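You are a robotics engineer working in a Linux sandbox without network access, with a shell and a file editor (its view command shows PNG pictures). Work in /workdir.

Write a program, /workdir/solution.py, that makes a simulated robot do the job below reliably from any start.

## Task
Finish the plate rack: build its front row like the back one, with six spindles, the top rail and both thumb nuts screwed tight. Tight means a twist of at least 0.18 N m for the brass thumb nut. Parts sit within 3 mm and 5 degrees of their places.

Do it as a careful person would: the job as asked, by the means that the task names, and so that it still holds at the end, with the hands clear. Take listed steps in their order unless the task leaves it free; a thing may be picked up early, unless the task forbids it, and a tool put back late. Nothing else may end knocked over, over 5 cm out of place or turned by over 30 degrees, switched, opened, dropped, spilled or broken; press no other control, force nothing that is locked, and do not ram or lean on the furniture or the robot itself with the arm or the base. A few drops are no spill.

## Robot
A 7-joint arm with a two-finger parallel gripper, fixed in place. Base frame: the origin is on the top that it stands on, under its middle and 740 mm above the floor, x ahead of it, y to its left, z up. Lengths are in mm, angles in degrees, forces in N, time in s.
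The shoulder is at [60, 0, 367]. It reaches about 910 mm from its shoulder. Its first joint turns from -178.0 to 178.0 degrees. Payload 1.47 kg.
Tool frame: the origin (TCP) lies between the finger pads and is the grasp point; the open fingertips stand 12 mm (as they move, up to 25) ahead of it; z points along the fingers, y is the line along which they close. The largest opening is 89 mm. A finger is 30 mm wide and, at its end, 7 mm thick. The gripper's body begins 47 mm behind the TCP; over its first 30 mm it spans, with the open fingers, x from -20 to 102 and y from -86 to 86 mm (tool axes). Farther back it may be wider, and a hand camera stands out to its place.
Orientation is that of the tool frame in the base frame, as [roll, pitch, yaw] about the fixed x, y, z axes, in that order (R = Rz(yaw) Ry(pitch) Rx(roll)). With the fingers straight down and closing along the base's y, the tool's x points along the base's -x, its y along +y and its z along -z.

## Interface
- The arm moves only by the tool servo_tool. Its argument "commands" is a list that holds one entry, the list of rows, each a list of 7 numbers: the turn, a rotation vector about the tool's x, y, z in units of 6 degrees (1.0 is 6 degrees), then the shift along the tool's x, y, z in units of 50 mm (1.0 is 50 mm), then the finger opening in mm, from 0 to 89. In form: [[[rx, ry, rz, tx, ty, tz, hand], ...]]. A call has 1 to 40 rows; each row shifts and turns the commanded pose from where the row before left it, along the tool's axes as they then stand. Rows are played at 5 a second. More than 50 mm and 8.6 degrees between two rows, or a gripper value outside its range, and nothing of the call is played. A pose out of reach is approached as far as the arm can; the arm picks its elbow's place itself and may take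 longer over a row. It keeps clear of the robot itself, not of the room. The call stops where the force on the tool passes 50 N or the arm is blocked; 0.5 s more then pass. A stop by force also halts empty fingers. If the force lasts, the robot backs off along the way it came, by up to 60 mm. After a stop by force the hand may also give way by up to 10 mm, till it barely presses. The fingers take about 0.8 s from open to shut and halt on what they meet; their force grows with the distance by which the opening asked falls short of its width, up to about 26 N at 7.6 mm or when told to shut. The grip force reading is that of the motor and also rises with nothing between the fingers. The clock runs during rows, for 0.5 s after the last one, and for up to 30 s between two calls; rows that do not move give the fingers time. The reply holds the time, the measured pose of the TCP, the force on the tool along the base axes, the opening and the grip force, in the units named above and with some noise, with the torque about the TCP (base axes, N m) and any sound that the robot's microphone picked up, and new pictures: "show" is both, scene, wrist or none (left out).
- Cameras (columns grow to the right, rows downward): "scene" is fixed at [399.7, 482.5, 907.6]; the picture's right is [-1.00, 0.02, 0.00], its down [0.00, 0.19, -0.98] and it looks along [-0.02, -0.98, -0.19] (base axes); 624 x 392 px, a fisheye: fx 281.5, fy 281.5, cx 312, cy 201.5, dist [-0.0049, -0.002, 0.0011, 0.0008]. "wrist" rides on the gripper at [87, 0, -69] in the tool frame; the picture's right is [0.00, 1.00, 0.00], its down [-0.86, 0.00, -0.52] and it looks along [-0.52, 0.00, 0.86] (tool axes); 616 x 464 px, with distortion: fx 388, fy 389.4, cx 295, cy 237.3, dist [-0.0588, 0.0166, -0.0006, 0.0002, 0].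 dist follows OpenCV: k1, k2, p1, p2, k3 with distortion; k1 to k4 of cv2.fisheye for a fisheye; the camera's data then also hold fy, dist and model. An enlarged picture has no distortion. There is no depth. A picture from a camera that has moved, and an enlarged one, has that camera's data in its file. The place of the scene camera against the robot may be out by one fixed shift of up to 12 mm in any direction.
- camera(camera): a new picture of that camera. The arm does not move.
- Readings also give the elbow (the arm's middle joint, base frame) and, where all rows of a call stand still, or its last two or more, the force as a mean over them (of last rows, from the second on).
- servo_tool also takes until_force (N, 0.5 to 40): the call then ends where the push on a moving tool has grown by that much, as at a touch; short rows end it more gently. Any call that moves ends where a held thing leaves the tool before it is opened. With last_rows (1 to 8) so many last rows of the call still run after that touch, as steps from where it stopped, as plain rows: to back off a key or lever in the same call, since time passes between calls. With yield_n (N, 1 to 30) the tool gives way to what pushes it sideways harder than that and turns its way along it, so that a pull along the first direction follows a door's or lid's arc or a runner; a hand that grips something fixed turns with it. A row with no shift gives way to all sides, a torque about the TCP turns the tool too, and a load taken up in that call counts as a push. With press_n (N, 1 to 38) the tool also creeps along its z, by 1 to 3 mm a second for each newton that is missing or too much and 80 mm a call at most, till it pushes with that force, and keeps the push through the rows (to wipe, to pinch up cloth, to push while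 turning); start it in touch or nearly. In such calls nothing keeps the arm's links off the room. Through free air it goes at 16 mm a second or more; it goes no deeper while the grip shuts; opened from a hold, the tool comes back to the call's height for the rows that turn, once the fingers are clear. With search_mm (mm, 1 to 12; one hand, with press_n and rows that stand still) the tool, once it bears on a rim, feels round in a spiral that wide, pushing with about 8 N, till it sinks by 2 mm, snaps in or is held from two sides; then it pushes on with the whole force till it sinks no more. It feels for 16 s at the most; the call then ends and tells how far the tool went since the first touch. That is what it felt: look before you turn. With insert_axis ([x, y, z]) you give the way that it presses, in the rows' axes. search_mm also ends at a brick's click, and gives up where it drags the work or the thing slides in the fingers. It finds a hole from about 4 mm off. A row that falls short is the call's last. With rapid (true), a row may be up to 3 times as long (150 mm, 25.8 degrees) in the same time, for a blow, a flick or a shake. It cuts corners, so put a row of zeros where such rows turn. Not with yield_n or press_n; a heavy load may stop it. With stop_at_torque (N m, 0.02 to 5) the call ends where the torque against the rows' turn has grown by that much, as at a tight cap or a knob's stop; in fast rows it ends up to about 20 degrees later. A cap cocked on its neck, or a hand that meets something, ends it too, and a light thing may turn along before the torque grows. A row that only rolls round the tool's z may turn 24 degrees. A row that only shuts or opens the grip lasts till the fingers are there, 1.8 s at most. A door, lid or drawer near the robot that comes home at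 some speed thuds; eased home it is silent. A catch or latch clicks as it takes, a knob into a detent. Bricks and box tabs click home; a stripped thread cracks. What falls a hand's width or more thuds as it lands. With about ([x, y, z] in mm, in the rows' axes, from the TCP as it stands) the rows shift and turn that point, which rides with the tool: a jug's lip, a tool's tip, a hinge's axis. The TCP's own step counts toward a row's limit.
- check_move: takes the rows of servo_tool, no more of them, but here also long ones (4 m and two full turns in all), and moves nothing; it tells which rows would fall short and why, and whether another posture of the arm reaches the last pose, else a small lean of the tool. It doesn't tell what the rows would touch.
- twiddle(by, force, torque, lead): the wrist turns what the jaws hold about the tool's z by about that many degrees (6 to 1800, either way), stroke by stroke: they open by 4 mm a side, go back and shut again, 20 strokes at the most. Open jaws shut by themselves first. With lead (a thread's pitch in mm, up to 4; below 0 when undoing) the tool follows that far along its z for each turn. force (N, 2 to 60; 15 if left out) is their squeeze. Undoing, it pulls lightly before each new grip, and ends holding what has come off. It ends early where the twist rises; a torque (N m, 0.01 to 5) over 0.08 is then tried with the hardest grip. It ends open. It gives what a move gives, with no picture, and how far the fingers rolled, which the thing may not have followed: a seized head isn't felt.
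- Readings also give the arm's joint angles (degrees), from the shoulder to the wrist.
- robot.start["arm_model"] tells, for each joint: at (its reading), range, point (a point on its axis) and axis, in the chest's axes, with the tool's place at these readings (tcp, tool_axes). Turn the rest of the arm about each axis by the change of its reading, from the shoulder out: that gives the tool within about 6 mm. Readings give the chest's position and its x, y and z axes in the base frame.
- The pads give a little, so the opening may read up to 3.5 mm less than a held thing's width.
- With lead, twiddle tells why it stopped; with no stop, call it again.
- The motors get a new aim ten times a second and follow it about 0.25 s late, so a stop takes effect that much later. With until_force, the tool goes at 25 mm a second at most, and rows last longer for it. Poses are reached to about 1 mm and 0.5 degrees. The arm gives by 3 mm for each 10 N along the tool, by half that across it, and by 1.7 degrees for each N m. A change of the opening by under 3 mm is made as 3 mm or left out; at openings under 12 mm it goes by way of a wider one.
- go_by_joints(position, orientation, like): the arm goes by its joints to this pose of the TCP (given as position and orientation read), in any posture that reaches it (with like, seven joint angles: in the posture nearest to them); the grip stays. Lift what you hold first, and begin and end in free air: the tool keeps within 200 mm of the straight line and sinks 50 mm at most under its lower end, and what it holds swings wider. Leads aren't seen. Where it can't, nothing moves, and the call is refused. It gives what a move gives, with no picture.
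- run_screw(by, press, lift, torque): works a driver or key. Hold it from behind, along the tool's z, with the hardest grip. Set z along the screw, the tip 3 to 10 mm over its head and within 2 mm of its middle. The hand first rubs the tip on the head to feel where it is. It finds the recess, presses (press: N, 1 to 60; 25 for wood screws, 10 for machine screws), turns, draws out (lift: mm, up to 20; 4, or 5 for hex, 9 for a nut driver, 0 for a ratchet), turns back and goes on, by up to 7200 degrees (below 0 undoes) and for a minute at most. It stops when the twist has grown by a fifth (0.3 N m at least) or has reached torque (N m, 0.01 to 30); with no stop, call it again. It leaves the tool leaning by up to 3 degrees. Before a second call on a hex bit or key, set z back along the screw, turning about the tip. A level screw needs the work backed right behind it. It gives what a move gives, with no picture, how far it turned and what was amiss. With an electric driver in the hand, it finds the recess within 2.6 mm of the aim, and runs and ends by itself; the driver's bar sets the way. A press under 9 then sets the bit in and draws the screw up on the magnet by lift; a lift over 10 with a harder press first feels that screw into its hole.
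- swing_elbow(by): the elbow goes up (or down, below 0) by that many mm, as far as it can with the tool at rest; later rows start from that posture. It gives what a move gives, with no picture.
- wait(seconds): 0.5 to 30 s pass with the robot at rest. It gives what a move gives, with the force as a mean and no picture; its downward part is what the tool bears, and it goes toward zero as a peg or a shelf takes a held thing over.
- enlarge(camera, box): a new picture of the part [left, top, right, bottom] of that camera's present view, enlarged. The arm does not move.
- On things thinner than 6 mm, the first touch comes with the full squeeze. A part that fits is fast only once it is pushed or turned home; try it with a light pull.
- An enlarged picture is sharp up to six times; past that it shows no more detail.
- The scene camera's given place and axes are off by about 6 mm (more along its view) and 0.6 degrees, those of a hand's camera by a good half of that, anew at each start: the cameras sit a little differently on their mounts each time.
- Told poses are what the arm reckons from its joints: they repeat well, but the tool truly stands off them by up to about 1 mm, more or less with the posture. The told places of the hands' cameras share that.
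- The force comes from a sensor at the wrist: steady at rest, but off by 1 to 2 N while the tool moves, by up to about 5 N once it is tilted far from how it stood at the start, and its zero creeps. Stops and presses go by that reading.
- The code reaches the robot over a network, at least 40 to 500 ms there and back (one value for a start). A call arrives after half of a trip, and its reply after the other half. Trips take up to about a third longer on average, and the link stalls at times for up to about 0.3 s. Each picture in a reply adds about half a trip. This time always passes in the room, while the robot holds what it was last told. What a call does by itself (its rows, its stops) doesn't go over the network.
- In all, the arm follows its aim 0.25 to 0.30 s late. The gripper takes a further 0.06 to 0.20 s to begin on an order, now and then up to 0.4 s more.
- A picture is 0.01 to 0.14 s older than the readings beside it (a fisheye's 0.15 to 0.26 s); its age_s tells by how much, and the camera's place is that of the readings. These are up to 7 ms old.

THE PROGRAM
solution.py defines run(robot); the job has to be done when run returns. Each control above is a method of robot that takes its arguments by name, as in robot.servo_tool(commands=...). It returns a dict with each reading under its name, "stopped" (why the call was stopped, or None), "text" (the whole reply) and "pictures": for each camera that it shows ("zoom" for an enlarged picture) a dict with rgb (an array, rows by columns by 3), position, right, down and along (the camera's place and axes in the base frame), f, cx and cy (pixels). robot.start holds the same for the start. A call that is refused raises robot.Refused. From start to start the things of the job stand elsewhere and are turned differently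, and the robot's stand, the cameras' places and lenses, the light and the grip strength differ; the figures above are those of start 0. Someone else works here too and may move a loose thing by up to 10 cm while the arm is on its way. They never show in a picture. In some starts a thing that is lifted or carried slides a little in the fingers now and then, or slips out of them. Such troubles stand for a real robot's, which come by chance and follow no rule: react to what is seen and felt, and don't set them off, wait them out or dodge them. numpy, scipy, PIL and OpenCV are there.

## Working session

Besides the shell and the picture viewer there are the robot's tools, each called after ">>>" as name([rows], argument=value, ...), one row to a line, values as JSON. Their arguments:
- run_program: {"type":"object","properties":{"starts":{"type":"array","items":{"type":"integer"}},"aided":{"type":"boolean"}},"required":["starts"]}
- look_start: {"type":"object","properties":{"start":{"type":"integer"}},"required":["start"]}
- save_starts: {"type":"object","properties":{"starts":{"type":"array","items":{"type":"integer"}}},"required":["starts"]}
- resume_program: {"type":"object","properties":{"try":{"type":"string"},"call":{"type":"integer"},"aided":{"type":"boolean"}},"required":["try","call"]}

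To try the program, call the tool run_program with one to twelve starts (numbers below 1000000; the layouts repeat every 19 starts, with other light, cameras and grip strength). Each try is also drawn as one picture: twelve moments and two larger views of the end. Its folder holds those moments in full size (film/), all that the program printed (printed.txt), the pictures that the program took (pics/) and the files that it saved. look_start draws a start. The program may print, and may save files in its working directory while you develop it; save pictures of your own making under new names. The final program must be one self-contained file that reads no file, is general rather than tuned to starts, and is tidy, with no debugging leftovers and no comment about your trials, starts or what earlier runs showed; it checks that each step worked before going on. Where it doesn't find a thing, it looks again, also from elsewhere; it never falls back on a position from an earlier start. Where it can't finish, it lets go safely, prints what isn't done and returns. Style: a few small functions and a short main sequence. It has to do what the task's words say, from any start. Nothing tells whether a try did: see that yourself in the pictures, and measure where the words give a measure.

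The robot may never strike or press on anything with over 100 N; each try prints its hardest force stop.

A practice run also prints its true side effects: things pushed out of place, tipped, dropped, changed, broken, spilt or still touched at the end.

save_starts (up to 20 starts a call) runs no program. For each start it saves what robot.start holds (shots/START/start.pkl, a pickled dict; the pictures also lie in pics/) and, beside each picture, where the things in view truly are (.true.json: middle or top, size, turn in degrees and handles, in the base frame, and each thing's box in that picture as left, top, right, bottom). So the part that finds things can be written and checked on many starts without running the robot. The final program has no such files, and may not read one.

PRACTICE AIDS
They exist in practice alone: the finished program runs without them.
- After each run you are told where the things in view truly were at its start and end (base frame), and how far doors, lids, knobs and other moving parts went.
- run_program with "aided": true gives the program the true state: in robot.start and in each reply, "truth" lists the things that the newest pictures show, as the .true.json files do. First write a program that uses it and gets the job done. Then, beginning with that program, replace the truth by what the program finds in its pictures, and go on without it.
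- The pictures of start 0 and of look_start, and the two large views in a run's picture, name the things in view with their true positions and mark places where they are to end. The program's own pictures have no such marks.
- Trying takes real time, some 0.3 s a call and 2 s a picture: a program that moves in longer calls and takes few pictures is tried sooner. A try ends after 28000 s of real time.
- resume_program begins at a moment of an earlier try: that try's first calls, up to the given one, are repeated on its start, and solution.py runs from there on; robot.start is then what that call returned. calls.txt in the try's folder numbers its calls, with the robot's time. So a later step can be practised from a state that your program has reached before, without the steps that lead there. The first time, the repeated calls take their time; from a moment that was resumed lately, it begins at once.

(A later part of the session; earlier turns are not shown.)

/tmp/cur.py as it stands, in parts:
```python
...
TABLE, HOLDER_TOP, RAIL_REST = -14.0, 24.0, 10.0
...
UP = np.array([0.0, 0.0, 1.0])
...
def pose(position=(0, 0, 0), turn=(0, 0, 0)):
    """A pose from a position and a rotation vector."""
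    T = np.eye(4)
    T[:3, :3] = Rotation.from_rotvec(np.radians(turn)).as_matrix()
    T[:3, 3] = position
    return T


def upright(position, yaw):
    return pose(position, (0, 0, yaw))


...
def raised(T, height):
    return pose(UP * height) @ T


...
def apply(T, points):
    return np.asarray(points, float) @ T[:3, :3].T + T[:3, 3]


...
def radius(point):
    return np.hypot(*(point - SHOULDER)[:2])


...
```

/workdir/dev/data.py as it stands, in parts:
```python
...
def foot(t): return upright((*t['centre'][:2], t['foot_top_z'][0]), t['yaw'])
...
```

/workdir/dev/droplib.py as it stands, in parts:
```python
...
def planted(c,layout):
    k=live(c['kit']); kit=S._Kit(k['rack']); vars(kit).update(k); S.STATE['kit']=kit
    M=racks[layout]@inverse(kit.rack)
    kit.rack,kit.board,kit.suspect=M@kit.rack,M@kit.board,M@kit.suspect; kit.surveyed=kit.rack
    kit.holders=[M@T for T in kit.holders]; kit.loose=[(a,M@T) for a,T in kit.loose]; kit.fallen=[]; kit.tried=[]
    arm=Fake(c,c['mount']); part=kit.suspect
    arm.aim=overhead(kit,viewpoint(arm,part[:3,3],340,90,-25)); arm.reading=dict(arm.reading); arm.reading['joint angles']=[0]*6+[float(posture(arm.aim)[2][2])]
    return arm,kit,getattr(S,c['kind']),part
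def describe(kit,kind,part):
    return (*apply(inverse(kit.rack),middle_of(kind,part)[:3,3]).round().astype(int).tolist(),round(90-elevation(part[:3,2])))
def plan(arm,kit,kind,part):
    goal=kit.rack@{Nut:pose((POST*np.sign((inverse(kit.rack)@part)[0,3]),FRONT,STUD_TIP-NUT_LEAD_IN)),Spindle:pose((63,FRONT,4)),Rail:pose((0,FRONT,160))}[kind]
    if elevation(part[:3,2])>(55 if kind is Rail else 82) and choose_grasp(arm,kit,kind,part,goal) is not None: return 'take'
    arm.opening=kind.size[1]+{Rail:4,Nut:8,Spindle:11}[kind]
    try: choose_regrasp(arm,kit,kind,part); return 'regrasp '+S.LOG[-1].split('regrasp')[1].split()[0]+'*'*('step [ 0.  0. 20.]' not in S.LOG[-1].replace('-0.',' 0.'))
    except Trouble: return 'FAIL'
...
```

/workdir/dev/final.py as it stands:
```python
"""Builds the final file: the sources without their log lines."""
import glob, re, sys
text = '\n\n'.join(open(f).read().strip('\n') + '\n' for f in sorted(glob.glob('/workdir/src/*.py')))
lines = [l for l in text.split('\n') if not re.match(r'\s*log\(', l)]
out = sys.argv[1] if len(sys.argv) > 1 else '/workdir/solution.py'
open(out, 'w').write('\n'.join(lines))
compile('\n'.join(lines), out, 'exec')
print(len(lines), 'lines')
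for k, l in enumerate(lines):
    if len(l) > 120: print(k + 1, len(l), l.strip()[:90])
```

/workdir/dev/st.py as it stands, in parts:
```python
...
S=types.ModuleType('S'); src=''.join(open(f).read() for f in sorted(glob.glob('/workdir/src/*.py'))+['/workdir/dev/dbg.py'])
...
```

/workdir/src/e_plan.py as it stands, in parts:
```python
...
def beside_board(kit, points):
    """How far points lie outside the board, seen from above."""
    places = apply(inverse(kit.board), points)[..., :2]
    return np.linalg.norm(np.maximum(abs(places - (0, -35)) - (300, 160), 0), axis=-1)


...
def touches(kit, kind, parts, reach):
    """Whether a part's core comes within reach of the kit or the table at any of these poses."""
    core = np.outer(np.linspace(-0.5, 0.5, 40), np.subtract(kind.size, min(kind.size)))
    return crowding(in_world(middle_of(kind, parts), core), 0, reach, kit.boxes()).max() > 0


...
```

```bash
cd /workdir; cp dev/final_v15.py solution.py; cut -c1-260 runs/092_start352/log.txt
```

```text
[26 173s] calib [9, 9, 10, 10, 10, 6, 6, 1, 4, 6, 8] 0.11 [-3.1 -4.  -5.1] [0.  0.3 0.1]
[32 180s] level Holder [(0.97, 0.83), (0.97, 0.78), (0.87, 0.6), (0.31, 0.41), (0.27, 0.41)]
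[32 180s] level Nut [(0.97, 0.72)]
[38 189s] level Holder [(0.87, 0.7), (0.86, 0.68), (0.89, 0.65), (0.3, 0.63), (0.18, 0.62)]
[38 189s] level Nut [(0.92, 0.73)]
[38 189s] level Rail [(0.85, 0.2), (0.27, 0.18), (0.31, 0.17), (0.52, 0.14), (0.46, 0.12)]
[38 189s] stock 6 [('spi', -240.0, 65.0, -0.0), ('thu', -245.0, -140.0, 0.0), ('spi', 240.0, 65.0, -0.0), ('spi', 240.0, -5.0, -0.0), ('spi', 240.0, -75.0, -0.0), ('thu', 240.0, -150.0, -0.0), ('top', -0.0, -155.0, 10.0)]
[38 189s] HOLE free
[50 207s] standing 0.25 [-0.1 -1.5 -0. ] true-seen [ 36.6 120.1 -75.3] tilt 90
[50 207s] standing 0.19 [-0.9  0.2 -0. ] true-seen [77.2  1.  -0.3] tilt 6
[50 207s] standing 0.41 [11.6 -5.5 -0.5] true-seen [ 1.1  0.3 -0.1] tilt 6
[50 207s] standing 0.0 [0. 0. 0.] true-seen [-0.1 -0.  -0.3] tilt 0
[50 207s] standing 0.08 [-0.6 -0.3 -0. ] true-seen [ 0.2  0.5 -0.3] tilt 0
[50 207s] standing 0.0 [0. 0. 0.] true-seen [-0.4 -0.2 -0.3] tilt 0
[50 207s] search spindle [-200.  -60.    0.] 4 [[-357.0, -33.0, 10.0], [-357.0, -33.0, 10.0], [-237.0, 73.0, 88.0], [-237.0, 72.0, 88.0]]
[64 231s] fallen spindle 0.54 0.53 tilt 90.2 true-seen [ 0.2  1.  -0.5] tilt 90
[64 231s]   supported 40 0.54 [-356.6  -32.8   11.2]
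[65 239s] regrasp options 16 48
[68 239s] regrasp 7.8 step [ 0.  0. 20.] leans [45, -45] roll 0.0 tip at [  4.9   0.  150.8] rest [-240.    -4.9   -0. ] 0 [-63.  43. 105.] [-54.  60. -71.]
[84 292s] lowered spindle True -0.4 [-0.2, 0.6, 0.7]
[93 297s] option spindle 0 0.1 margin 4 r 719.0 lean 12.0 roll 0.0 at [ -4.  -7. 131.] span 594.0 [-2. 46.  7.]
[96 305s] hover spindle 0.67 [ 0.4 -0.   0. ]
[119 329s] held spindle 0.71 [0.7] [-0.1 -0.5 -0.3] true-seen [-0.2  0.9  0.4] tilt 180
[120 329s] socket 0.92 [-0.1 -0.5 -0. ]
[126 340s] lowered spindle True -0.2 [0.2, -0.1, 0.3]
[129 343s] confirm spindle 0.73 [-0.5 -0.4  0.1] true-seen [ 0.5  0.3 -0.4] tilt 180
```

```bash
cd /workdir/dev; cat > t153.py <<'EOF'
from droplib import *
import collections
res=collections.Counter(); foot=S.footing
for i,c in enumerate(cases):
    arm,kit,kind,part=planted(c,(3*i)%19 if (3*i)%19 in racks else list(racks)[0])
    if not foot(kit,kind,part): continue
    out=[]
    for f in (lambda *a: [], foot):
        S.footing=f; arm,kit,kind,part=planted(c,(3*i)%19 if (3*i)%19 in racks else list(racks)[0])
        out.append(plan(arm,kit,kind,part))
    print(kind.__name__,describe(kit,kind,part),out,flush=True)
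EOF
OMP_NUM_THREADS=1 timeout 400 python t153.py
```

```text
Nut (371, -307, -2, 80) ['FAIL', 'FAIL']
Spindle (-214, -255, 1, 85) ['regrasp 2.8', 'regrasp 5.9']
Nut (327, -308, -2, 90) ['FAIL', 'FAIL']
Nut (-273, -228, -6, 0) ['take', 'take']
```

```bash
cd /workdir/dev; cat > t154.py <<'EOF'
from droplib import *
import sys
rng=np.random.default_rng(int(sys.argv[1])); foot=S.footing
base={k:next(c for c in cases if c['kind']==k) for k in ('Nut','Spindle')}
n=0
while n<16:
    k=('Nut','Spindle')[n%2]; layout=rng.choice(list(racks))
    arm,kit,kind,_=planted(base[k],layout)
    p=apply(kit.board,(rng.uniform(-480,480),rng.uniform(-380,280),0))
    if not 25<beside_board(kit,p)<170 or not 330<radius(p)<750: continue
    tilt=90 if k=='Spindle' else rng.choice([180,90,45]); h={90:12.5,180:8,45:12}[tilt] if k=='Nut' else 6
    part=upright(p+UP*(TABLE+h),rng.uniform(0,360))@pose(turn=(0,tilt,0))@pose(-UP*kind.size[2]/2)
    if touches(kit,kind,raised(part,3),5): continue
    n+=1; out=[]
    for f in (lambda *a: [], foot):
        S.footing=f; arm,kit,kind,_=planted(base[k],layout); kit.suspect=part
        out.append(plan(arm,kit,kind,part))
    print(layout,k,describe(kit,kind,part),round(radius(p)),out,flush=True)
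EOF
export OMP_NUM_THREADS=1; (timeout 500 python t154.py 1 > /tmp/a1.txt 2>&1 &) ; timeout 500 python t154.py 2 > /tmp/a2.txt 2>&1; sleep 20; cat /tmp/a1.txt /tmp/a2.txt
```

```text
0 Nut (-326, 260, -2, 90) 354 ['regrasp 11.6', 'regrasp 11.1']
5 Spindle (136, 182, -8, 90) 553 ['regrasp 23.5', 'regrasp 23.5']
12 Nut (-338, 161, -6, 180) 421 ['regrasp 9.9', 'regrasp 9.9']
8 Spindle (347, 197, -8, 90) 545 ['regrasp 8.2', 'regrasp 8.2']
15 Nut (211, 172, -2, 45) 481 ['regrasp 6.0', 'regrasp 5.0']
18 Spindle (167, 226, -8, 90) 511 ['regrasp 8.3', 'regrasp 8.3']
11 Nut (371, 56, -6, 180) 413 ['regrasp 14.3', 'regrasp 14.3']
1 Spindle (453, 129, -8, 90) 651 ['regrasp 9.3', 'regrasp 9.3']
1 Nut (-405, -58, -2, 90) 650 ['regrasp 9.1', 'regrasp 8.1']
15 Spindle (-336, 259, -8, 90) 338 ['regrasp 6.0', 'regrasp 6.0']
1 Nut (-257, 175, -2, 90) 374 ['regrasp 10.8', 'regrasp 12.0']
6 Spindle (469, 119, -8, 90) 413 ['regrasp 16.9', 'regrasp 16.9']
8 Nut (453, -191, -2, 90) 361 ['regrasp 14.9', 'regrasp 18.6']
18 Spindle (-278, 219, -8, 90) 664 ['regrasp 7.8', 'regrasp 7.8']
0 Nut (101, 189, -2, 45) 372 ['regrasp 5.8', 'regrasp 5.3']
16 Spindle (-241, -329, -8, 90) 634 ['regrasp 12.5', 'regrasp 12.5']
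10 Nut (-299, -344, -2, 45) 714 ['regrasp 5.3', 'regrasp 6.4']
12 Spindle (376, 24, -8, 90) 695 ['regrasp 8.9', 'regrasp 8.9']
3 Nut (-42, 213, -6, 180) 680 ['regrasp 11.2', 'regrasp 11.2']
8 Spindle (-460, 172, -8, 90) 733 ['regrasp 6.0', 'regrasp 6.0']
16 Nut (4, 239, -2, 90) 665 ['regrasp 12.2', 'regrasp 11.7']
14 Spindle (51, -352, -8, 90) 352 ['regrasp 18.6', 'regrasp 18.6']
0 Nut (410, 138, -6, 180) 618 ['regrasp 9.2', 'regrasp 9.2']
11 Spindle (394, 253, -8, 90) 610 ['regrasp 16.4', 'regrasp 16.4']
4 Nut (353, 144, -2, 45) 650 ['regrasp 6.4', 'regrasp 7.0']
7 Spindle (455, 18, -8, 90) 350 ['FAIL', 'FAIL']
7 Nut (-33, 160, -6, 180) 612 ['regrasp 9.9', 'regrasp 9.9']
9 Spindle (146, 248, -8, 90) 674 ['regrasp 24.2', 'regrasp 24.2']
12 Nut (398, 107, -2, 90) 655 ['regrasp 13.5', 'regrasp 13.2']
18 Spindle (-294, -335, -8, 90) 452 ['regrasp 8.7', 'regrasp 8.7']
4 Nut (219, 220, -2, 45) 498 ['regrasp 5.3', 'regrasp 5.6']
3 Spindle (378, 250, -8, 90) 520 ['regrasp 15.7', 'regrasp 15.7']
```

```bash
cd /workdir; rm -rf dev/src_v16; cp -r src dev/src_v16; python dev/final.py; cp solution.py dev/final_v16.py; diff dev/final_v15.py solution.py
```

```text
1866 lines
1006a1007,1019
> def beside_board(kit, points):
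>     """How far points lie outside the board, seen from above."""
>     places = apply(inverse(kit.board), points)[..., :2]
>     return np.linalg.norm(np.maximum(abs(places - (0, -35)) - (300, 160), 0), axis=-1)
> 
> 
> def footing(kit, kind, part):
>     """For a part that lies beside the board: a box right under it, for whatever it may rest on there."""
>     middle, axis = middle_of(kind, part)[:3, 3], part[:3, np.argmax(kind.size)]
>     frame = upright(middle, heading(axis)) @ pose(turn=(0, -elevation(axis) * (kind is not Nut), 0))
>     return [box(backed(frame, min(kind.size) / 2 + 40), (400, 300, 40))] if beside_board(kit, middle) else []
> 
> 
1083c1096
< def awkwardness(tools, kit, opening):
---
> def awkwardness(tools, kit, opening, others=()):
1089,1092c1102,1103
<     local = apply(inverse(kit.board), centres)
<     gaps = [np.maximum(abs(local[..., :2] - (0, -35)) - (300, 160), 0), (centres - kit.suspect[:3, 3])[..., :2]]
<     beyond = np.linalg.norm(gaps, axis=-1).min(0) + balls[:, 3] / 2
<     exposed = np.max(np.minimum(beyond, 200 - local[..., 2] + balls[:, 3]), -1)
---
>     beyond = np.minimum(beside_board(kit, centres), np.linalg.norm((centres - kit.suspect[:3, 3])[..., :2], axis=-1))
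>     exposed = np.max(np.minimum(beyond + balls[:, 3] / 2, kit.board[2, 3] + 200 - centres[..., 2] + balls[:, 3]), -1)
1095c1106
<     return (strain(tools) + crowding(centres, *balls[:, 3:].T, kit.boxes()) + plinth + 12 * repeats
---
>     return (strain(tools) + crowding(centres, *balls[:, 3:].T, [*kit.boxes(), *others]) + plinth + 12 * repeats
1302,1303c1313,1314
<     batches = np.array_split(grasps, len(grasps) // 200 + 1)
<     costs = slight + np.concatenate([awkwardness(batch, kit, opening) for batch in batches])
---
>     batches, under = np.array_split(grasps, len(grasps) // 200 + 1), footing(kit, kind, part)
>     costs = slight + np.concatenate([awkwardness(batch, kit, opening, under) for batch in batches])
1677c1688,1689
<                 score -= 0.1 * (not touches(kit, kind, part, min(kind.size) / 2 + 7))
---
>                 allowed_gap = 40 if footing(kit, kind, part) else 7
>                 score -= 0.1 * (not touches(kit, kind, part, min(kind.size) / 2 + allowed_gap))
```

>>> run_program(starts=[359,360,361,362,363,364,365,366,367,368,369,370], aided=false)

```text
start 359: the program ran to its end; ended at 868 s after 459 calls; force stops 0; side effects: none; picture: runs/093_start359/film.png
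truly, at the start (base frame, mm): plate rack middle [414.0, 417.0, 111.0], turned -89.0 degrees; maple spindle middle [335.0, 656.0, 100.0], turned -89.0 degrees; maple spindle middle [405.0, 657.0, 100.0], turned -89.0 degrees; maple spindle middle [475.0, 658.0, 100.0], turned -89.0 degrees; maple spindle middle [343.0, 176.0, 100.0], turned -89.0 degrees; maple spindle middle [413.0, 177.0, 100.0], turned -89.0 degrees; maple spindle middle [483.0, 178.0, 100.0], turned -89.0 degrees; walnut top rail middle [259.0, 415.0, 33.0], turned -89.0 degrees; brass thumb nut middle [276.0, 636.0, 22.0], turned 37.0 degrees; brass thumb nut middle [268.0, 175.0, 22.0], turned -89.0 degrees
truly, at the end (base frame, mm): plate rack middle [413.0, 417.0, 111.0], turned -89.0 degrees; maple spindle middle [352.0, 479.0, 104.0], turned -103.0 degrees; maple spindle middle [353.0, 437.0, 104.0], turned -177.0 degrees; maple spindle middle [351.0, 521.0, 104.0], turned -119.0 degrees; maple spindle middle [354.0, 353.0, 104.0], turned -75.0 degrees; maple spindle middle [354.0, 395.0, 104.0], turned -75.0 degrees; maple spindle middle [355.0, 311.0, 104.0], turned -59.0 degrees; walnut top rail middle [353.0, 416.0, 183.0], turned -89.0 degrees; brass thumb nut middle [351.0, 563.0, 200.0], turned 17.0 degrees; brass thumb nut middle [356.0, 269.0, 200.0], turned -77.0 degrees; plate rack kit board middle [379.0, 417.0, 19.0], turned -89.0 degrees
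The front row is built and both thumb nuts are tight.

start 360: the program ran to its end; ended at 935 s after 470 calls; force stops 0; side effects: none; picture: runs/093_start360/film.png
truly, at the start (base frame, mm): plate rack middle [344.0, 158.0, 111.0], turned -89.0 degrees; maple spindle middle [266.0, 398.0, 100.0], turned -89.0 degrees; maple spindle middle [336.0, 398.0, 100.0], turned -89.0 degrees; maple spindle middle [406.0, 399.0, 100.0], turned -89.0 degrees; maple spindle middle [271.0, -82.0, 100.0], turned -89.0 degrees; maple spindle middle [341.0, -82.0, 100.0], turned -89.0 degrees; maple spindle middle [411.0, -81.0, 100.0], turned -89.0 degrees; walnut top rail middle [189.0, 157.0, 33.0], turned -89.0 degrees; brass thumb nut middle [198.0, 412.0, 22.0], turned 54.0 degrees; brass thumb nut middle [196.0, -83.0, 22.0], turned -89.0 degrees; plate rack kit board middle [309.0, 158.0, 19.0], turned -89.0 degrees
truly, at the end (base frame, mm): plate rack middle [343.0, 158.0, 111.0], turned -89.0 degrees; maple spindle middle [282.0, 220.0, 104.0], turned -104.0 degrees; maple spindle middle [283.0, 179.0, 104.0], turned -104.0 degrees; maple spindle middle [282.0, 263.0, 104.0], turned -89.0 degrees; maple spindle middle [284.0, 95.0, 104.0], turned -44.0 degrees; maple spindle middle [283.0, 137.0, 104.0], turned -45.0 degrees; maple spindle middle [284.0, 53.0, 104.0], turned -30.0 degrees; walnut top rail middle [283.0, 158.0, 183.0], turned -89.0 degrees; brass thumb nut middle [281.0, 305.0, 200.0], turned 38.0 degrees; brass thumb nut middle [284.0, 11.0, 200.0], turned -61.0 degrees; plate rack kit board middle [309.0, 158.0, 19.0], turned -89.0 degrees
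The front row is built and both thumb nuts are tight.

start 361: the program ran to its end; ended at 949 s after 497 calls; force stops 0; side effects: none; picture: runs/093_start361/film.png
truly, at the start (base frame, mm): plate rack middle [574.0, 78.0, 231.0], turned 90.0 degrees; maple spindle middle [648.0, -163.0, 220.0], turned 90.0 degrees; maple spindle middle [578.0, -162.0, 220.0], turned 90.0 degrees; maple spindle middle [508.0, -162.0, 220.0], turned 90.0 degrees; maple spindle middle [650.0, 317.0, 220.0], turned 90.0 degrees; maple spindle middle [580.0, 318.0, 220.0], turned 90.0 degrees; maple spindle middle [510.0, 318.0, 220.0], turned 90.0 degrees; walnut top rail middle [729.0, 77.0, 153.0], turned 90.0 degrees; brass thumb nut middle [723.0, -163.0, 142.0], turned 90.0 degrees; brass thumb nut middle [725.0, 317.0, 142.0], turned 90.0 degrees; cup hinge middle [430.0, -285.0, 142.0], turned 85.0 degrees; cup hinge middle [433.0, -358.0, 142.0], turned 88.0 degrees; cup hinge middle [380.0, -283.0, 142.0], turned 92.0 degrees; cup hinge middle [381.0, -362.0, 142.0], turned 91.0 degrees; cup hinge middle [328.0, -287.0, 142.0], turned 93.0 degrees; cup hinge middle [330.0, -360.0, 142.0], turned 85.0 degrees
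truly, at the end (base frame, mm): plate rack middle [574.0, 78.0, 231.0], turned 90.0 degrees; maple spindle middle [634.0, 15.0, 224.0], turned 133.0 degrees; maple spindle middle [634.0, 57.0, 224.0], turned 134.0 degrees; maple spindle middle [633.0, -27.0, 224.0], turned 72.0 degrees; maple spindle middle [634.0, 141.0, 224.0], turned 90.0 degrees; maple spindle middle [634.0, 99.0, 224.0], turned 89.0 degrees; maple spindle middle [634.0, 183.0, 224.0], turned 89.0 degrees; walnut top rail middle [634.0, 78.0, 303.0], turned 90.0 degrees; brass thumb nut middle [633.0, -70.0, 320.0], turned 85.0 degrees; brass thumb nut middle [634.0, 224.0, 320.0], turned 120.0 degrees; plate rack kit board middle [609.0, 77.0, 139.0], turned 90.0 degrees
Trouble: the fingers are empty.
The front row is built and both thumb nuts are tight.

start 362: the program ran to its end; ended at 955 s after 463 calls; force stops 0; side effects: none; picture: runs/093_start362/film.png
truly, at the start (base frame, mm): plate rack middle [562.0, 87.0, 231.0], turned 91.0 degrees; maple spindle middle [639.0, -152.0, 220.0], turned 91.0 degrees; maple spindle middle [569.0, -152.0, 220.0], turned 91.0 degrees; maple spindle middle [499.0, -153.0, 220.0], turned 91.0 degrees; maple spindle middle [635.0, 328.0, 220.0], turned 91.0 degrees; maple spindle middle [565.0, 327.0, 220.0], turned 91.0 degrees; maple spindle middle [495.0, 327.0, 220.0], turned 91.0 degrees; walnut top rail middle [717.0, 89.0, 153.0], turned 91.0 degrees; brass thumb nut middle [714.0, -151.0, 142.0], turned 91.0 degrees; brass thumb nut middle [710.0, 329.0, 142.0], turned 91.0 degrees; plate rack kit board middle [597.0, 88.0, 139.0], turned 91.0 degrees
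truly, at the end (base frame, mm): plate rack middle [561.0, 88.0, 231.0], turned 91.0 degrees; maple spindle middle [622.0, 25.0, 224.0], turned 135.0 degrees; maple spindle middle [621.0, 67.0, 224.0], turned 135.0 degrees; maple spindle middle [622.0, -17.0, 224.0], turned 75.0 degrees; maple spindle middle [621.0, 151.0, 224.0], turned 90.0 degrees; maple spindle middle [621.0, 109.0, 224.0], turned 90.0 degrees; maple spindle middle [620.0, 193.0, 224.0], turned 90.0 degrees; walnut top rail middle [621.0, 88.0, 303.0], turned 91.0 degrees; brass thumb nut middle [622.0, -59.0, 320.0], turned 86.0 degrees; brass thumb nut middle [620.0, 235.0, 320.0], turned 73.0 degrees; plate rack kit board middle [597.0, 88.0, 139.0], turned 91.0 degrees
The front row is built and both thumb nuts are tight.

start 363: the program ran to its end; ended at 872 s after 452 calls; force stops 0; side effects: none; picture: runs/093_start363/film.png
truly, at the start (base frame, mm): plate rack middle [358.0, 155.0, 111.0], turned -92.0 degrees; maple spindle middle [292.0, 398.0, 100.0], turned -92.0 degrees; maple spindle middle [362.0, 395.0, 100.0], turned -92.0 degrees; maple spindle middle [432.0, 393.0, 100.0], turned -92.0 degrees; maple spindle middle [275.0, -82.0, 100.0], turned -92.0 degrees; maple spindle middle [344.0, -84.0, 100.0], turned -92.0 degrees; maple spindle middle [414.0, -87.0, 100.0], turned -92.0 degrees; walnut top rail middle [204.0, 161.0, 33.0], turned -92.0 degrees; brass thumb nut middle [217.0, 401.0, 22.0], turned -92.0 degrees; brass thumb nut middle [200.0, -79.0, 22.0], turned -92.0 degrees; plate rack kit board middle [323.0, 156.0, 19.0], turned -92.0 degrees; cup hinge middle [520.0, 535.0, 22.0], turned -95.0 degrees; cup hinge middle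 [570.0, 533.0, 22.0], turned -88.0 degrees; cup hinge middle [622.0, 537.0, 22.0], turned -87.0 degrees; cup hinge middle [517.0, 608.0, 22.0], turned -92.0 degrees; cup hinge middle [569.0, 611.0, 22.0], turned -89.0 degrees
truly, at the end (base frame, mm): plate rack middle [358.0, 155.0, 111.0], turned -92.0 degrees; maple spindle middle [300.0, 220.0, 104.0], turned -107.0 degrees; maple spindle middle [298.0, 178.0, 104.0], turned -106.0 degrees; maple spindle middle [301.0, 262.0, 104.0], turned -92.0 degrees; maple spindle middle [295.0, 94.0, 104.0], turned -47.0 degrees; maple spindle middle [297.0, 136.0, 104.0], turned -47.0 degrees; maple spindle middle [294.0, 52.0, 104.0], turned -33.0 degrees; walnut top rail middle [298.0, 157.0, 183.0], turned -92.0 degrees; brass thumb nut middle [303.0, 304.0, 200.0], turned -125.0 degrees; brass thumb nut middle [292.0, 10.0, 200.0], turned -47.0 degrees; plate rack kit board middle [323.0, 156.0, 19.0], turned -92.0 degrees
The front row is built and both thumb nuts are tight.

start 364: the program ran to its end; ended at 932 s after 479 calls; force stops 0; side effects: none; picture: runs/093_start364/film.png
truly, at the start (base frame, mm): plate rack middle [350.0, 427.0, 111.0], turned -93.0 degrees; maple spindle middle [289.0, 670.0, 100.0], turned -93.0 degrees; maple spindle middle [359.0, 667.0, 100.0], turned -93.0 degrees; maple spindle middle [428.0, 663.0, 100.0], turned -93.0 degrees; maple spindle middle [262.0, 191.0, 100.0], turned -93.0 degrees; maple spindle middle [332.0, 187.0, 100.0], turned -93.0 degrees; maple spindle middle [402.0, 183.0, 100.0], turned -93.0 degrees; walnut top rail middle [196.0, 435.0, 33.0], turned -93.0 degrees; brass thumb nut middle [214.0, 674.0, 22.0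], turned -93.0 degrees; brass thumb nut middle [188.0, 195.0, 22.0], turned -93.0 degrees; plate rack kit board middle [316.0, 429.0, 19.0], turned -93.0 degrees
truly, at the end (base frame, mm): plate rack middle [350.0, 426.0, 111.0], turned -93.0 degrees; maple spindle middle [293.0, 492.0, 104.0], turned -126.0 degrees; maple spindle middle [291.0, 451.0, 104.0], turned -124.0 degrees; maple spindle middle [296.0, 534.0, 104.0], turned -123.0 degrees; maple spindle middle [286.0, 367.0, 104.0], turned -93.0 degrees; maple spindle middle [289.0, 409.0, 104.0], turned -103.0 degrees; maple spindle middle [284.0, 325.0, 104.0], turned -79.0 degrees; walnut top rail middle [289.0, 430.0, 183.0], turned -93.0 degrees; brass thumb nut middle [298.0, 576.0, 200.0], turned -112.0 degrees; brass thumb nut middle [282.0, 283.0, 200.0], turned -67.0 degrees; plate rack kit board middle [316.0, 429.0, 19.0], turned -93.0 degrees
The front row is built and both thumb nuts are tight.

start 365: the program ran to its end; ended at 929 s after 453 calls; force stops 0; side effects: none; picture: runs/093_start365/film.png
truly, at the start (base frame, mm): plate rack middle [583.0, 180.0, 231.0], turned 91.0 degrees; maple spindle middle [661.0, -59.0, 220.0], turned 91.0 degrees; maple spindle middle [591.0, -60.0, 220.0], turned 91.0 degrees; maple spindle middle [521.0, -61.0, 220.0], turned 91.0 degrees; maple spindle middle [655.0, 421.0, 220.0], turned 91.0 degrees; maple spindle middle [585.0, 420.0, 220.0], turned 91.0 degrees; maple spindle middle [515.0, 419.0, 220.0], turned 91.0 degrees; walnut top rail middle [738.0, 182.0, 153.0], turned 91.0 degrees; brass thumb nut middle [736.0, -58.0, 142.0], turned 91.0 degrees; brass thumb nut middle [730.0, 422.0, 142.0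], turned 91.0 degrees; cup hinge middle [380.0, -183.0, 142.0], turned 92.0 degrees; cup hinge middle [430.0, -185.0, 142.0], turned 85.0 degrees; cup hinge middle [328.0, -187.0, 142.0], turned 93.0 degrees; plate rack kit board middle [618.0, 180.0, 139.0], turned 91.0 degrees
truly, at the end (base frame, mm): plate rack middle [583.0, 180.0, 231.0], turned 90.0 degrees; maple spindle middle [643.0, 117.0, 224.0], turned 120.0 degrees; maple spindle middle [643.0, 159.0, 224.0], turned 120.0 degrees; maple spindle middle [644.0, 75.0, 224.0], turned 76.0 degrees; maple spindle middle [642.0, 243.0, 224.0], turned 90.0 degrees; maple spindle middle [642.0, 201.0, 224.0], turned 75.0 degrees; maple spindle middle [642.0, 285.0, 224.0], turned 90.0 degrees; walnut top rail middle [643.0, 180.0, 303.0], turned 90.0 degrees; brass thumb nut middle [644.0, 33.0, 320.0], turned 85.0 degrees; brass thumb nut middle [641.0, 327.0, 320.0], turned 82.0 degrees; plate rack kit board middle [618.0, 180.0, 139.0], turned 91.0 degrees
The front row is built and both thumb nuts are tight.

start 366: the program ran to its end; ended at 905 s after 490 calls; force stops 0; side effects: none; picture: runs/093_start366/film.png
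truly, at the start (base frame, mm): plate rack middle [401.0, -331.0, 111.0], turned 180.0 degrees; maple spindle middle [641.0, -257.0, 100.0], turned 180.0 degrees; maple spindle middle [641.0, -327.0, 100.0], turned 180.0 degrees; maple spindle middle [641.0, -397.0, 100.0], turned 180.0 degrees; maple spindle middle [161.0, -255.0, 100.0], turned 180.0 degrees; maple spindle middle [161.0, -325.0, 100.0], turned 180.0 degrees; maple spindle middle [161.0, -395.0, 100.0], turned 180.0 degrees; walnut top rail middle [401.0, -176.0, 33.0], turned 180.0 degrees; brass thumb nut middle [641.0, -182.0, 22.0], turned 180.0 degrees; brass thumb nut middle [161.0, -180.0, 22.0], turned 180.0 degrees; plate rack kit board middle [401.0, -296.0, 19.0], turned 180.0 degrees
truly, at the end (base frame, mm): plate rack middle [400.0, -330.0, 111.0], turned 180.0 degrees; maple spindle middle [464.0, -271.0, 104.0], turned 168.0 degrees; maple spindle middle [422.0, -270.0, 104.0], turned 165.0 degrees; maple spindle middle [506.0, -271.0, 104.0], turned 167.0 degrees; maple spindle middle [338.0, -270.0, 104.0], turned -150.0 degrees; maple spindle middle [380.0, -270.0, 104.0], turned -150.0 degrees; maple spindle middle [296.0, -270.0, 104.0], turned -150.0 degrees; walnut top rail middle [401.0, -270.0, 183.0], turned 180.0 degrees; brass thumb nut middle [548.0, -271.0, 200.0], turned 162.0 degrees; brass thumb nut middle [254.0, -270.0, 200.0], turned -156.0 degrees; plate rack kit board middle [401.0, -296.0, 19.0], turned 180.0 degrees
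Trouble: the spindle does not sit in its place.
The front row is built and both thumb nuts are tight.

start 367: the program ran to its end; ended at 1038 s after 468 calls; force stops 0; side effects: none; picture: runs/093_start367/film.png
truly, at the start (base frame, mm): plate rack middle [350.0, 406.0, 111.0], turned -90.0 degrees; maple spindle middle [277.0, 646.0, 100.0], turned -90.0 degrees; maple spindle middle [347.0, 646.0, 100.0], turned -90.0 degrees; maple spindle middle [417.0, 646.0, 100.0], turned -90.0 degrees; maple spindle middle [274.0, 166.0, 100.0], turned -90.0 degrees; maple spindle middle [344.0, 166.0, 100.0], turned -90.0 degrees; maple spindle middle [414.0, 166.0, 100.0], turned -90.0 degrees; walnut top rail middle [195.0, 407.0, 33.0], turned -90.0 degrees; brass thumb nut middle [202.0, 647.0, 22.0], turned -90.0 degrees; brass thumb nut middle [199.0, 167.0, 22.0], turned -90.0 degrees; plate rack kit board middle [315.0, 406.0, 19.0], turned -90.0 degrees
truly, at the end (base frame, mm): plate rack middle [350.0, 405.0, 111.0], turned -90.0 degrees; maple spindle middle [290.0, 468.0, 104.0], turned -120.0 degrees; maple spindle middle [290.0, 426.0, 104.0], turned -120.0 degrees; maple spindle middle [290.0, 510.0, 104.0], turned -103.0 degrees; maple spindle middle [290.0, 343.0, 104.0], turned -90.0 degrees; maple spindle middle [290.0, 384.0, 104.0], turned -76.0 degrees; maple spindle middle [290.0, 300.0, 104.0], turned -76.0 degrees; walnut top rail middle [290.0, 406.0, 183.0], turned -90.0 degrees; brass thumb nut middle [290.0, 552.0, 200.0], turned -108.0 degrees; brass thumb nut middle [290.0, 258.0, 200.0], turned -81.0 degrees; plate rack kit board middle [315.0, 406.0, 19.0], turned -90.0 degrees
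Trouble: the spindle does not sit in its place.
The front row is built and both thumb nuts are tight.

start 368: the program ran to its end; ended at 1611 s after 676 calls; force stops 0; side effects: none; picture: runs/093_start368/film.png
truly, at the start (base frame, mm): plate rack middle [360.0, 366.0, 111.0], turned -87.0 degrees; maple spindle middle [273.0, 601.0, 100.0], turned -87.0 degrees; maple spindle middle [342.0, 605.0, 100.0], turned -87.0 degrees; maple spindle middle [412.0, 609.0, 100.0], turned -87.0 degrees; maple spindle middle [297.0, 122.0, 100.0], turned -87.0 degrees; maple spindle middle [367.0, 126.0, 100.0], turned -87.0 degrees; maple spindle middle [437.0, 129.0, 100.0], turned -87.0 degrees; walnut top rail middle [205.0, 358.0, 33.0], turned -87.0 degrees; brass thumb nut middle [198.0, 598.0, 22.0], turned -87.0 degrees; brass thumb nut middle [222.0, 118.0, 22.0], turned -87.0 degrees; plate rack kit board middle [325.0, 364.0, 19.0], turned -87.0 degrees
truly, at the end (base frame, mm): plate rack middle [359.0, 364.0, 111.0], turned -87.0 degrees; maple spindle middle [296.0, 424.0, 104.0], turned -120.0 degrees; maple spindle middle [298.0, 382.0, 104.0], turned -101.0 degrees; maple spindle middle [294.0, 466.0, 104.0], turned -100.0 degrees; maple spindle middle [303.0, 298.0, 104.0], turned -73.0 degrees; maple spindle middle [300.0, 340.0, 104.0], turned -56.0 degrees; maple spindle middle [305.0, 256.0, 104.0], turned -57.0 degrees; walnut top rail middle [300.0, 361.0, 183.0], turned -87.0 degrees; brass thumb nut middle [292.0, 508.0, 200.0], turned -107.0 degrees; brass thumb nut middle [307.0, 214.0, 200.0], turned 30.0 degrees; plate rack kit board middle [325.0, 364.0, 19.0], turned -87.0 degrees
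Trouble: the fingers are empty.
Trouble: the fingers are empty.
The front row is built and both thumb nuts are tight.

start 369: the program ran to its end; ended at 969 s after 446 calls; force stops 0; side effects: none; picture: runs/093_start369/film.png
truly, at the start (base frame, mm): plate rack middle [350.0, 112.0, 111.0], turned -89.0 degrees; maple spindle middle [272.0, 351.0, 100.0], turned -89.0 degrees; maple spindle middle [342.0, 352.0, 100.0], turned -89.0 degrees; maple spindle middle [412.0, 353.0, 100.0], turned -89.0 degrees; maple spindle middle [279.0, -129.0, 100.0], turned -89.0 degrees; maple spindle middle [349.0, -128.0, 100.0], turned -89.0 degrees; maple spindle middle [419.0, -127.0, 100.0], turned -89.0 degrees; walnut top rail middle [195.0, 109.0, 33.0], turned -89.0 degrees; brass thumb nut middle [182.0, 330.0, 22.0], turned -5.0 degrees; brass thumb nut middle [204.0, -131.0, 22.0], turned -89.0 degrees; plate rack kit board middle [315.0, 111.0, 19.0], turned -89.0 degrees
truly, at the end (base frame, mm): plate rack middle [350.0, 111.0, 111.0], turned -89.0 degrees; maple spindle middle [289.0, 173.0, 104.0], turned -119.0 degrees; maple spindle middle [290.0, 131.0, 104.0], turned -104.0 degrees; maple spindle middle [289.0, 215.0, 104.0], turned -89.0 degrees; maple spindle middle [291.0, 47.0, 104.0], turned -29.0 degrees; maple spindle middle [291.0, 89.0, 104.0], turned -29.0 degrees; maple spindle middle [292.0, 5.0, 104.0], turned -30.0 degrees; walnut top rail middle [290.0, 110.0, 183.0], turned -89.0 degrees; brass thumb nut middle [288.0, 257.0, 200.0], turned -44.0 degrees; brass thumb nut middle [292.0, -37.0, 200.0], turned -64.0 degrees; plate rack kit board middle [315.0, 111.0, 19.0], turned -89.0 degrees
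The front row is built and both thumb nuts are tight.

start 370: the program ran to its end; ended at 986 s after 463 calls; force stops 0; side effects: none; picture: runs/093_start370/film.png
truly, at the start (base frame, mm): plate rack middle [430.0, -377.0, 111.0], turned -177.0 degrees; maple spindle middle [666.0, -291.0, 100.0], turned -177.0 degrees; maple spindle middle [670.0, -361.0, 100.0], turned -177.0 degrees; maple spindle middle [673.0, -431.0, 100.0], turned -177.0 degrees; maple spindle middle [187.0, -313.0, 100.0], turned -177.0 degrees; maple spindle middle [190.0, -383.0, 100.0], turned -177.0 degrees; maple spindle middle [193.0, -452.0, 100.0], turned -177.0 degrees; walnut top rail middle [423.0, -222.0, 33.0], turned -177.0 degrees; brass thumb nut middle [660.0, -202.0, 22.0], turned 35.0 degrees; brass thumb nut middle [183.0, -238.0, 22.0], turned -177.0 degrees
truly, at the end (base frame, mm): plate rack middle [430.0, -376.0, 111.0], turned -177.0 degrees; maple spindle middle [490.0, -313.0, 104.0], turned 168.0 degrees; maple spindle middle [448.0, -315.0, 104.0], turned 153.0 degrees; maple spindle middle [532.0, -312.0, 104.0], turned 92.0 degrees; maple spindle middle [364.0, -319.0, 104.0], turned -162.0 degrees; maple spindle middle [406.0, -317.0, 104.0], turned -146.0 degrees; maple spindle middle [322.0, -321.0, 104.0], turned -147.0 degrees; walnut top rail middle [428.0, -317.0, 183.0], turned -177.0 degrees; brass thumb nut middle [574.0, -310.0, 200.0], turned 17.0 degrees; brass thumb nut middle [280.0, -323.0, 200.0], turned -152.0 degrees; plate rack kit board middle [428.0, -342.0, 19.0], turned -177.0 degrees
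The front row is built and both thumb nuts are tight.
```

```bash
cd /workdir; cmp solution.py dev/final_v16.py && cmp solution.py runs/093_start359/solution.py && echo "solution.py is the file that was run"; grep -n -E '^\s*log\(|truth|open\(|pickle|TODO|start [0-9]' solution.py
cat > dev/t155.py <<'EOF'
import numpy as np
# true end places as reported by run_program: rack, six spindles, rail, two nuts
E={
359:((413,417,-89),[(352,479),(353,437),(351,521),(354,353),(354,395),(355,311)],(353,416),[(351,563),(356,269)]),
360:((343,158,-89),[(282,220),(283,179),(282,263),(284,95),(283,137),(284,53)],(283,158),[(281,305),(284,11)]),
361:((574,78,90),[(634,15),(634,57),(633,-27),(634,141),(634,99),(634,183)],(634,78),[(633,-70),(634,224)]),
362:((561,88,91),[(622,25),(621,67),(622,-17),(621,151),(621,109),(620,193)],(621,88),[(622,-59),(620,235)]),
363:((358,155,-92),[(300,220),(298,178),(301,262),(295,94),(297,136),(294,52)],(298,157),[(303,304),(292,10)]),
364:((350,426,-93),[(293,492),(291,451),(296,534),(286,367),(289,409),(284,325)],(289,430),[(298,576),(282,283)]),
365:((583,180,90),[(643,117),(643,159),(644,75),(642,243),(642,201),(642,285)],(643,180),[(644,33),(641,327)]),
366:((400,-330,180),[(464,-271),(422,-270),(506,-271),(338,-270),(380,-270),(296,-270)],(401,-270),[(548,-271),(254,-270)]),
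367:((350,405,-90),[(290,468),(290,426),(290,510),(290,343),(290,384),(290,300)],(290,406),[(290,552),(290,258)]),
368:((359,364,-87),[(296,424),(298,382),(294,466),(303,298),(300,340),(305,256)],(300,361),[(292,508),(307,214)]),
369:((350,111,-89),[(289,173),(290,131),(289,215),(291,47),(291,89),(292,5)],(290,110),[(288,257),(292,-37)]),
370:((430,-376,-177),[(490,-313),(448,-315),(532,-312),(364,-319),(406,-317),(322,-321)],(428,-317),[(574,-310),(280,-323)])}
want=np.array([-105,-63,-21,21,63,105,0,-147,147])-60j
for s,((x,y,a),sp,rail,nuts) in E.items():
    f=lambda P: np.sort_complex((np.array(P).reshape(-1,2)@(1,1j)-complex(x,y))*np.exp(-1j*np.radians(a)))
    print(s,'worst offset %.1f mm'%abs(np.r_[f(sp),f(rail),f(nuts)]-want).max())
EOF
python dev/t155.py
for s in 361 368; do echo == $s; ls runs/093_start$s/pics | grep png | sed 's/_/ /' | sort -n | awk '{printf "%s%s ", $1, substr($2,1,1)}' | cut -c330-1200; echo; grep twiddle runs/093_start$s/calls.txt | tr '\n' '|'; echo; done
```

```text
solution.py is the file that was run
359 worst offset 0.6 mm
360 worst offset 1.9 mm
361 worst offset 1.4 mm
362 worst offset 1.9 mm
363 worst offset 0.9 mm
364 worst offset 1.4 mm
365 worst offset 2.0 mm
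366 worst offset 1.4 mm
367 worst offset 1.0 mm
368 worst offset 0.9 mm
369 worst offset 0.8 mm
370 worst offset 1.6 mm
== 361
 227z 229z 230z 231z 242z 253w 262z 264z 266z 268z 270z 273z 275z 277z 278z 279z 289z 300w 306z 308z 310z 312z 314z 316z 318z 319z 320z 327z 334w 337w 341w 345w 349w 357w 363w 372w 377w 385w 392w 402z 403z 408z 438w 444w 456w 459w 462w 465w 468w 471w 474z 477z 480z 485z 494w 501z 502z 509z 543w 

377 517.9 s twiddle|379 587.1 s twiddle|383 608.6 s twiddle|386 633.2 s twiddle|473 816.5 s twiddle|475 885.0 s twiddle|481 909.3 s twiddle|485 940.7 s twiddle|
== 368
 245z 247z 248z 249z 256z 267w 276z 278z 280z 283z 285z 287z 289z 291z 292z 293z 303z 315w 320z 322z 324z 326z 328z 331z 333z 334z 335z 344z 352w 355w 358w 361w 364w 373w 379w 387w 397w 404w 410w 421z 422z 428z 461w 467w 482w 484w 487w 490w 493w 496w 499z 502z 505z 508z 519w 533w 536w 539w 543w 546w 549w 552z 555z 558z 561z 597w 601w 604w 607w 610z 615z 618z 622z 652w 655w 658w 661w 664z 667z 670z 675z 684w 691z 692z 701z 733w 

389 721.5 s twiddle|395 797.0 s twiddle|401 823.0 s twiddle|403 856.1 s twiddle|650 1443.0 s twiddle|656 1519.0 s twiddle|658 1537.5 s twiddle|663 1584.1 s twiddle|
```

View /workdir/runs/093_start368/film.png

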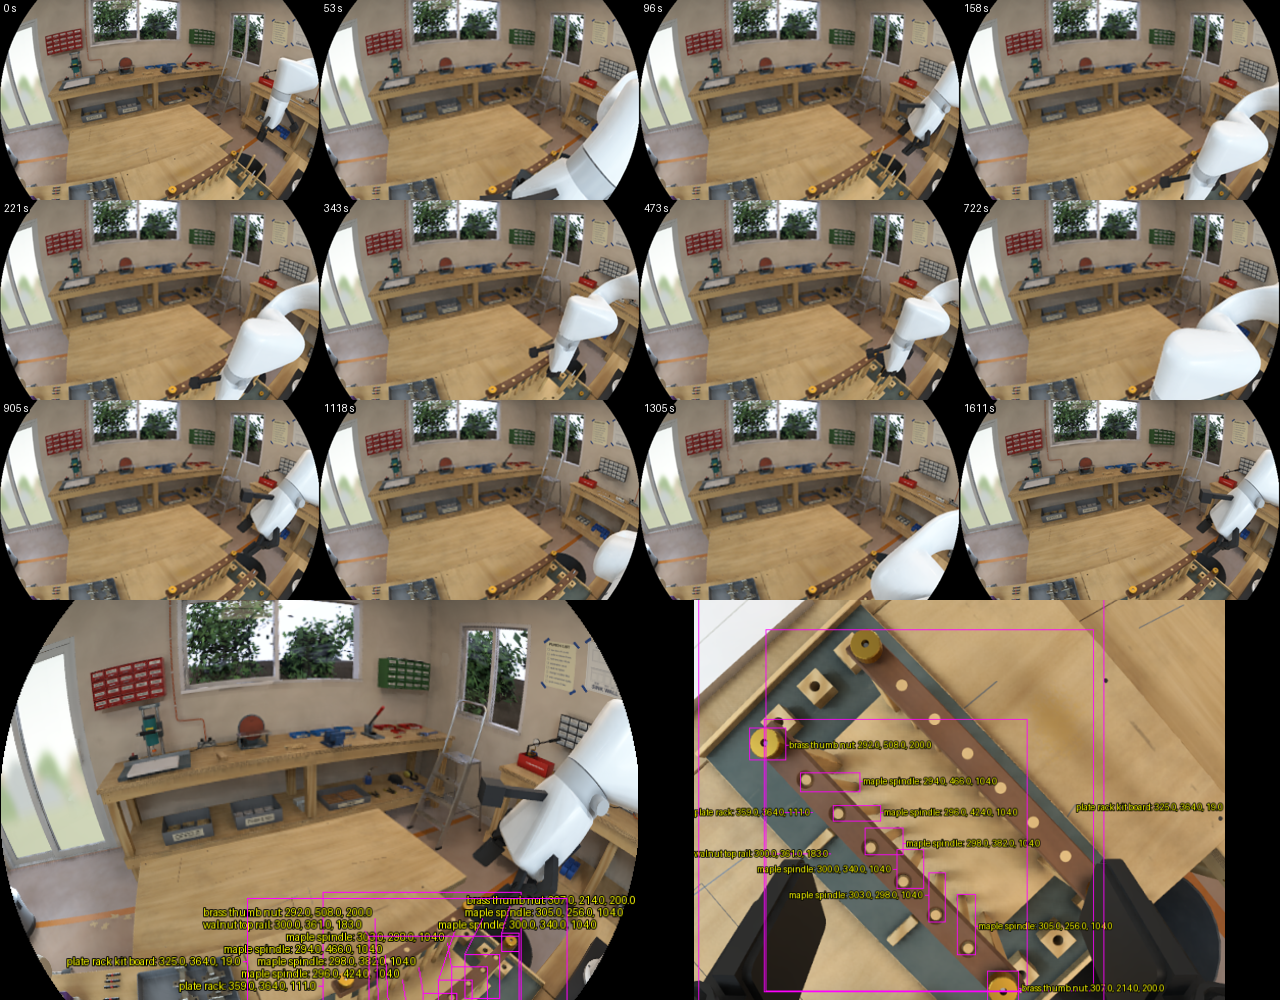

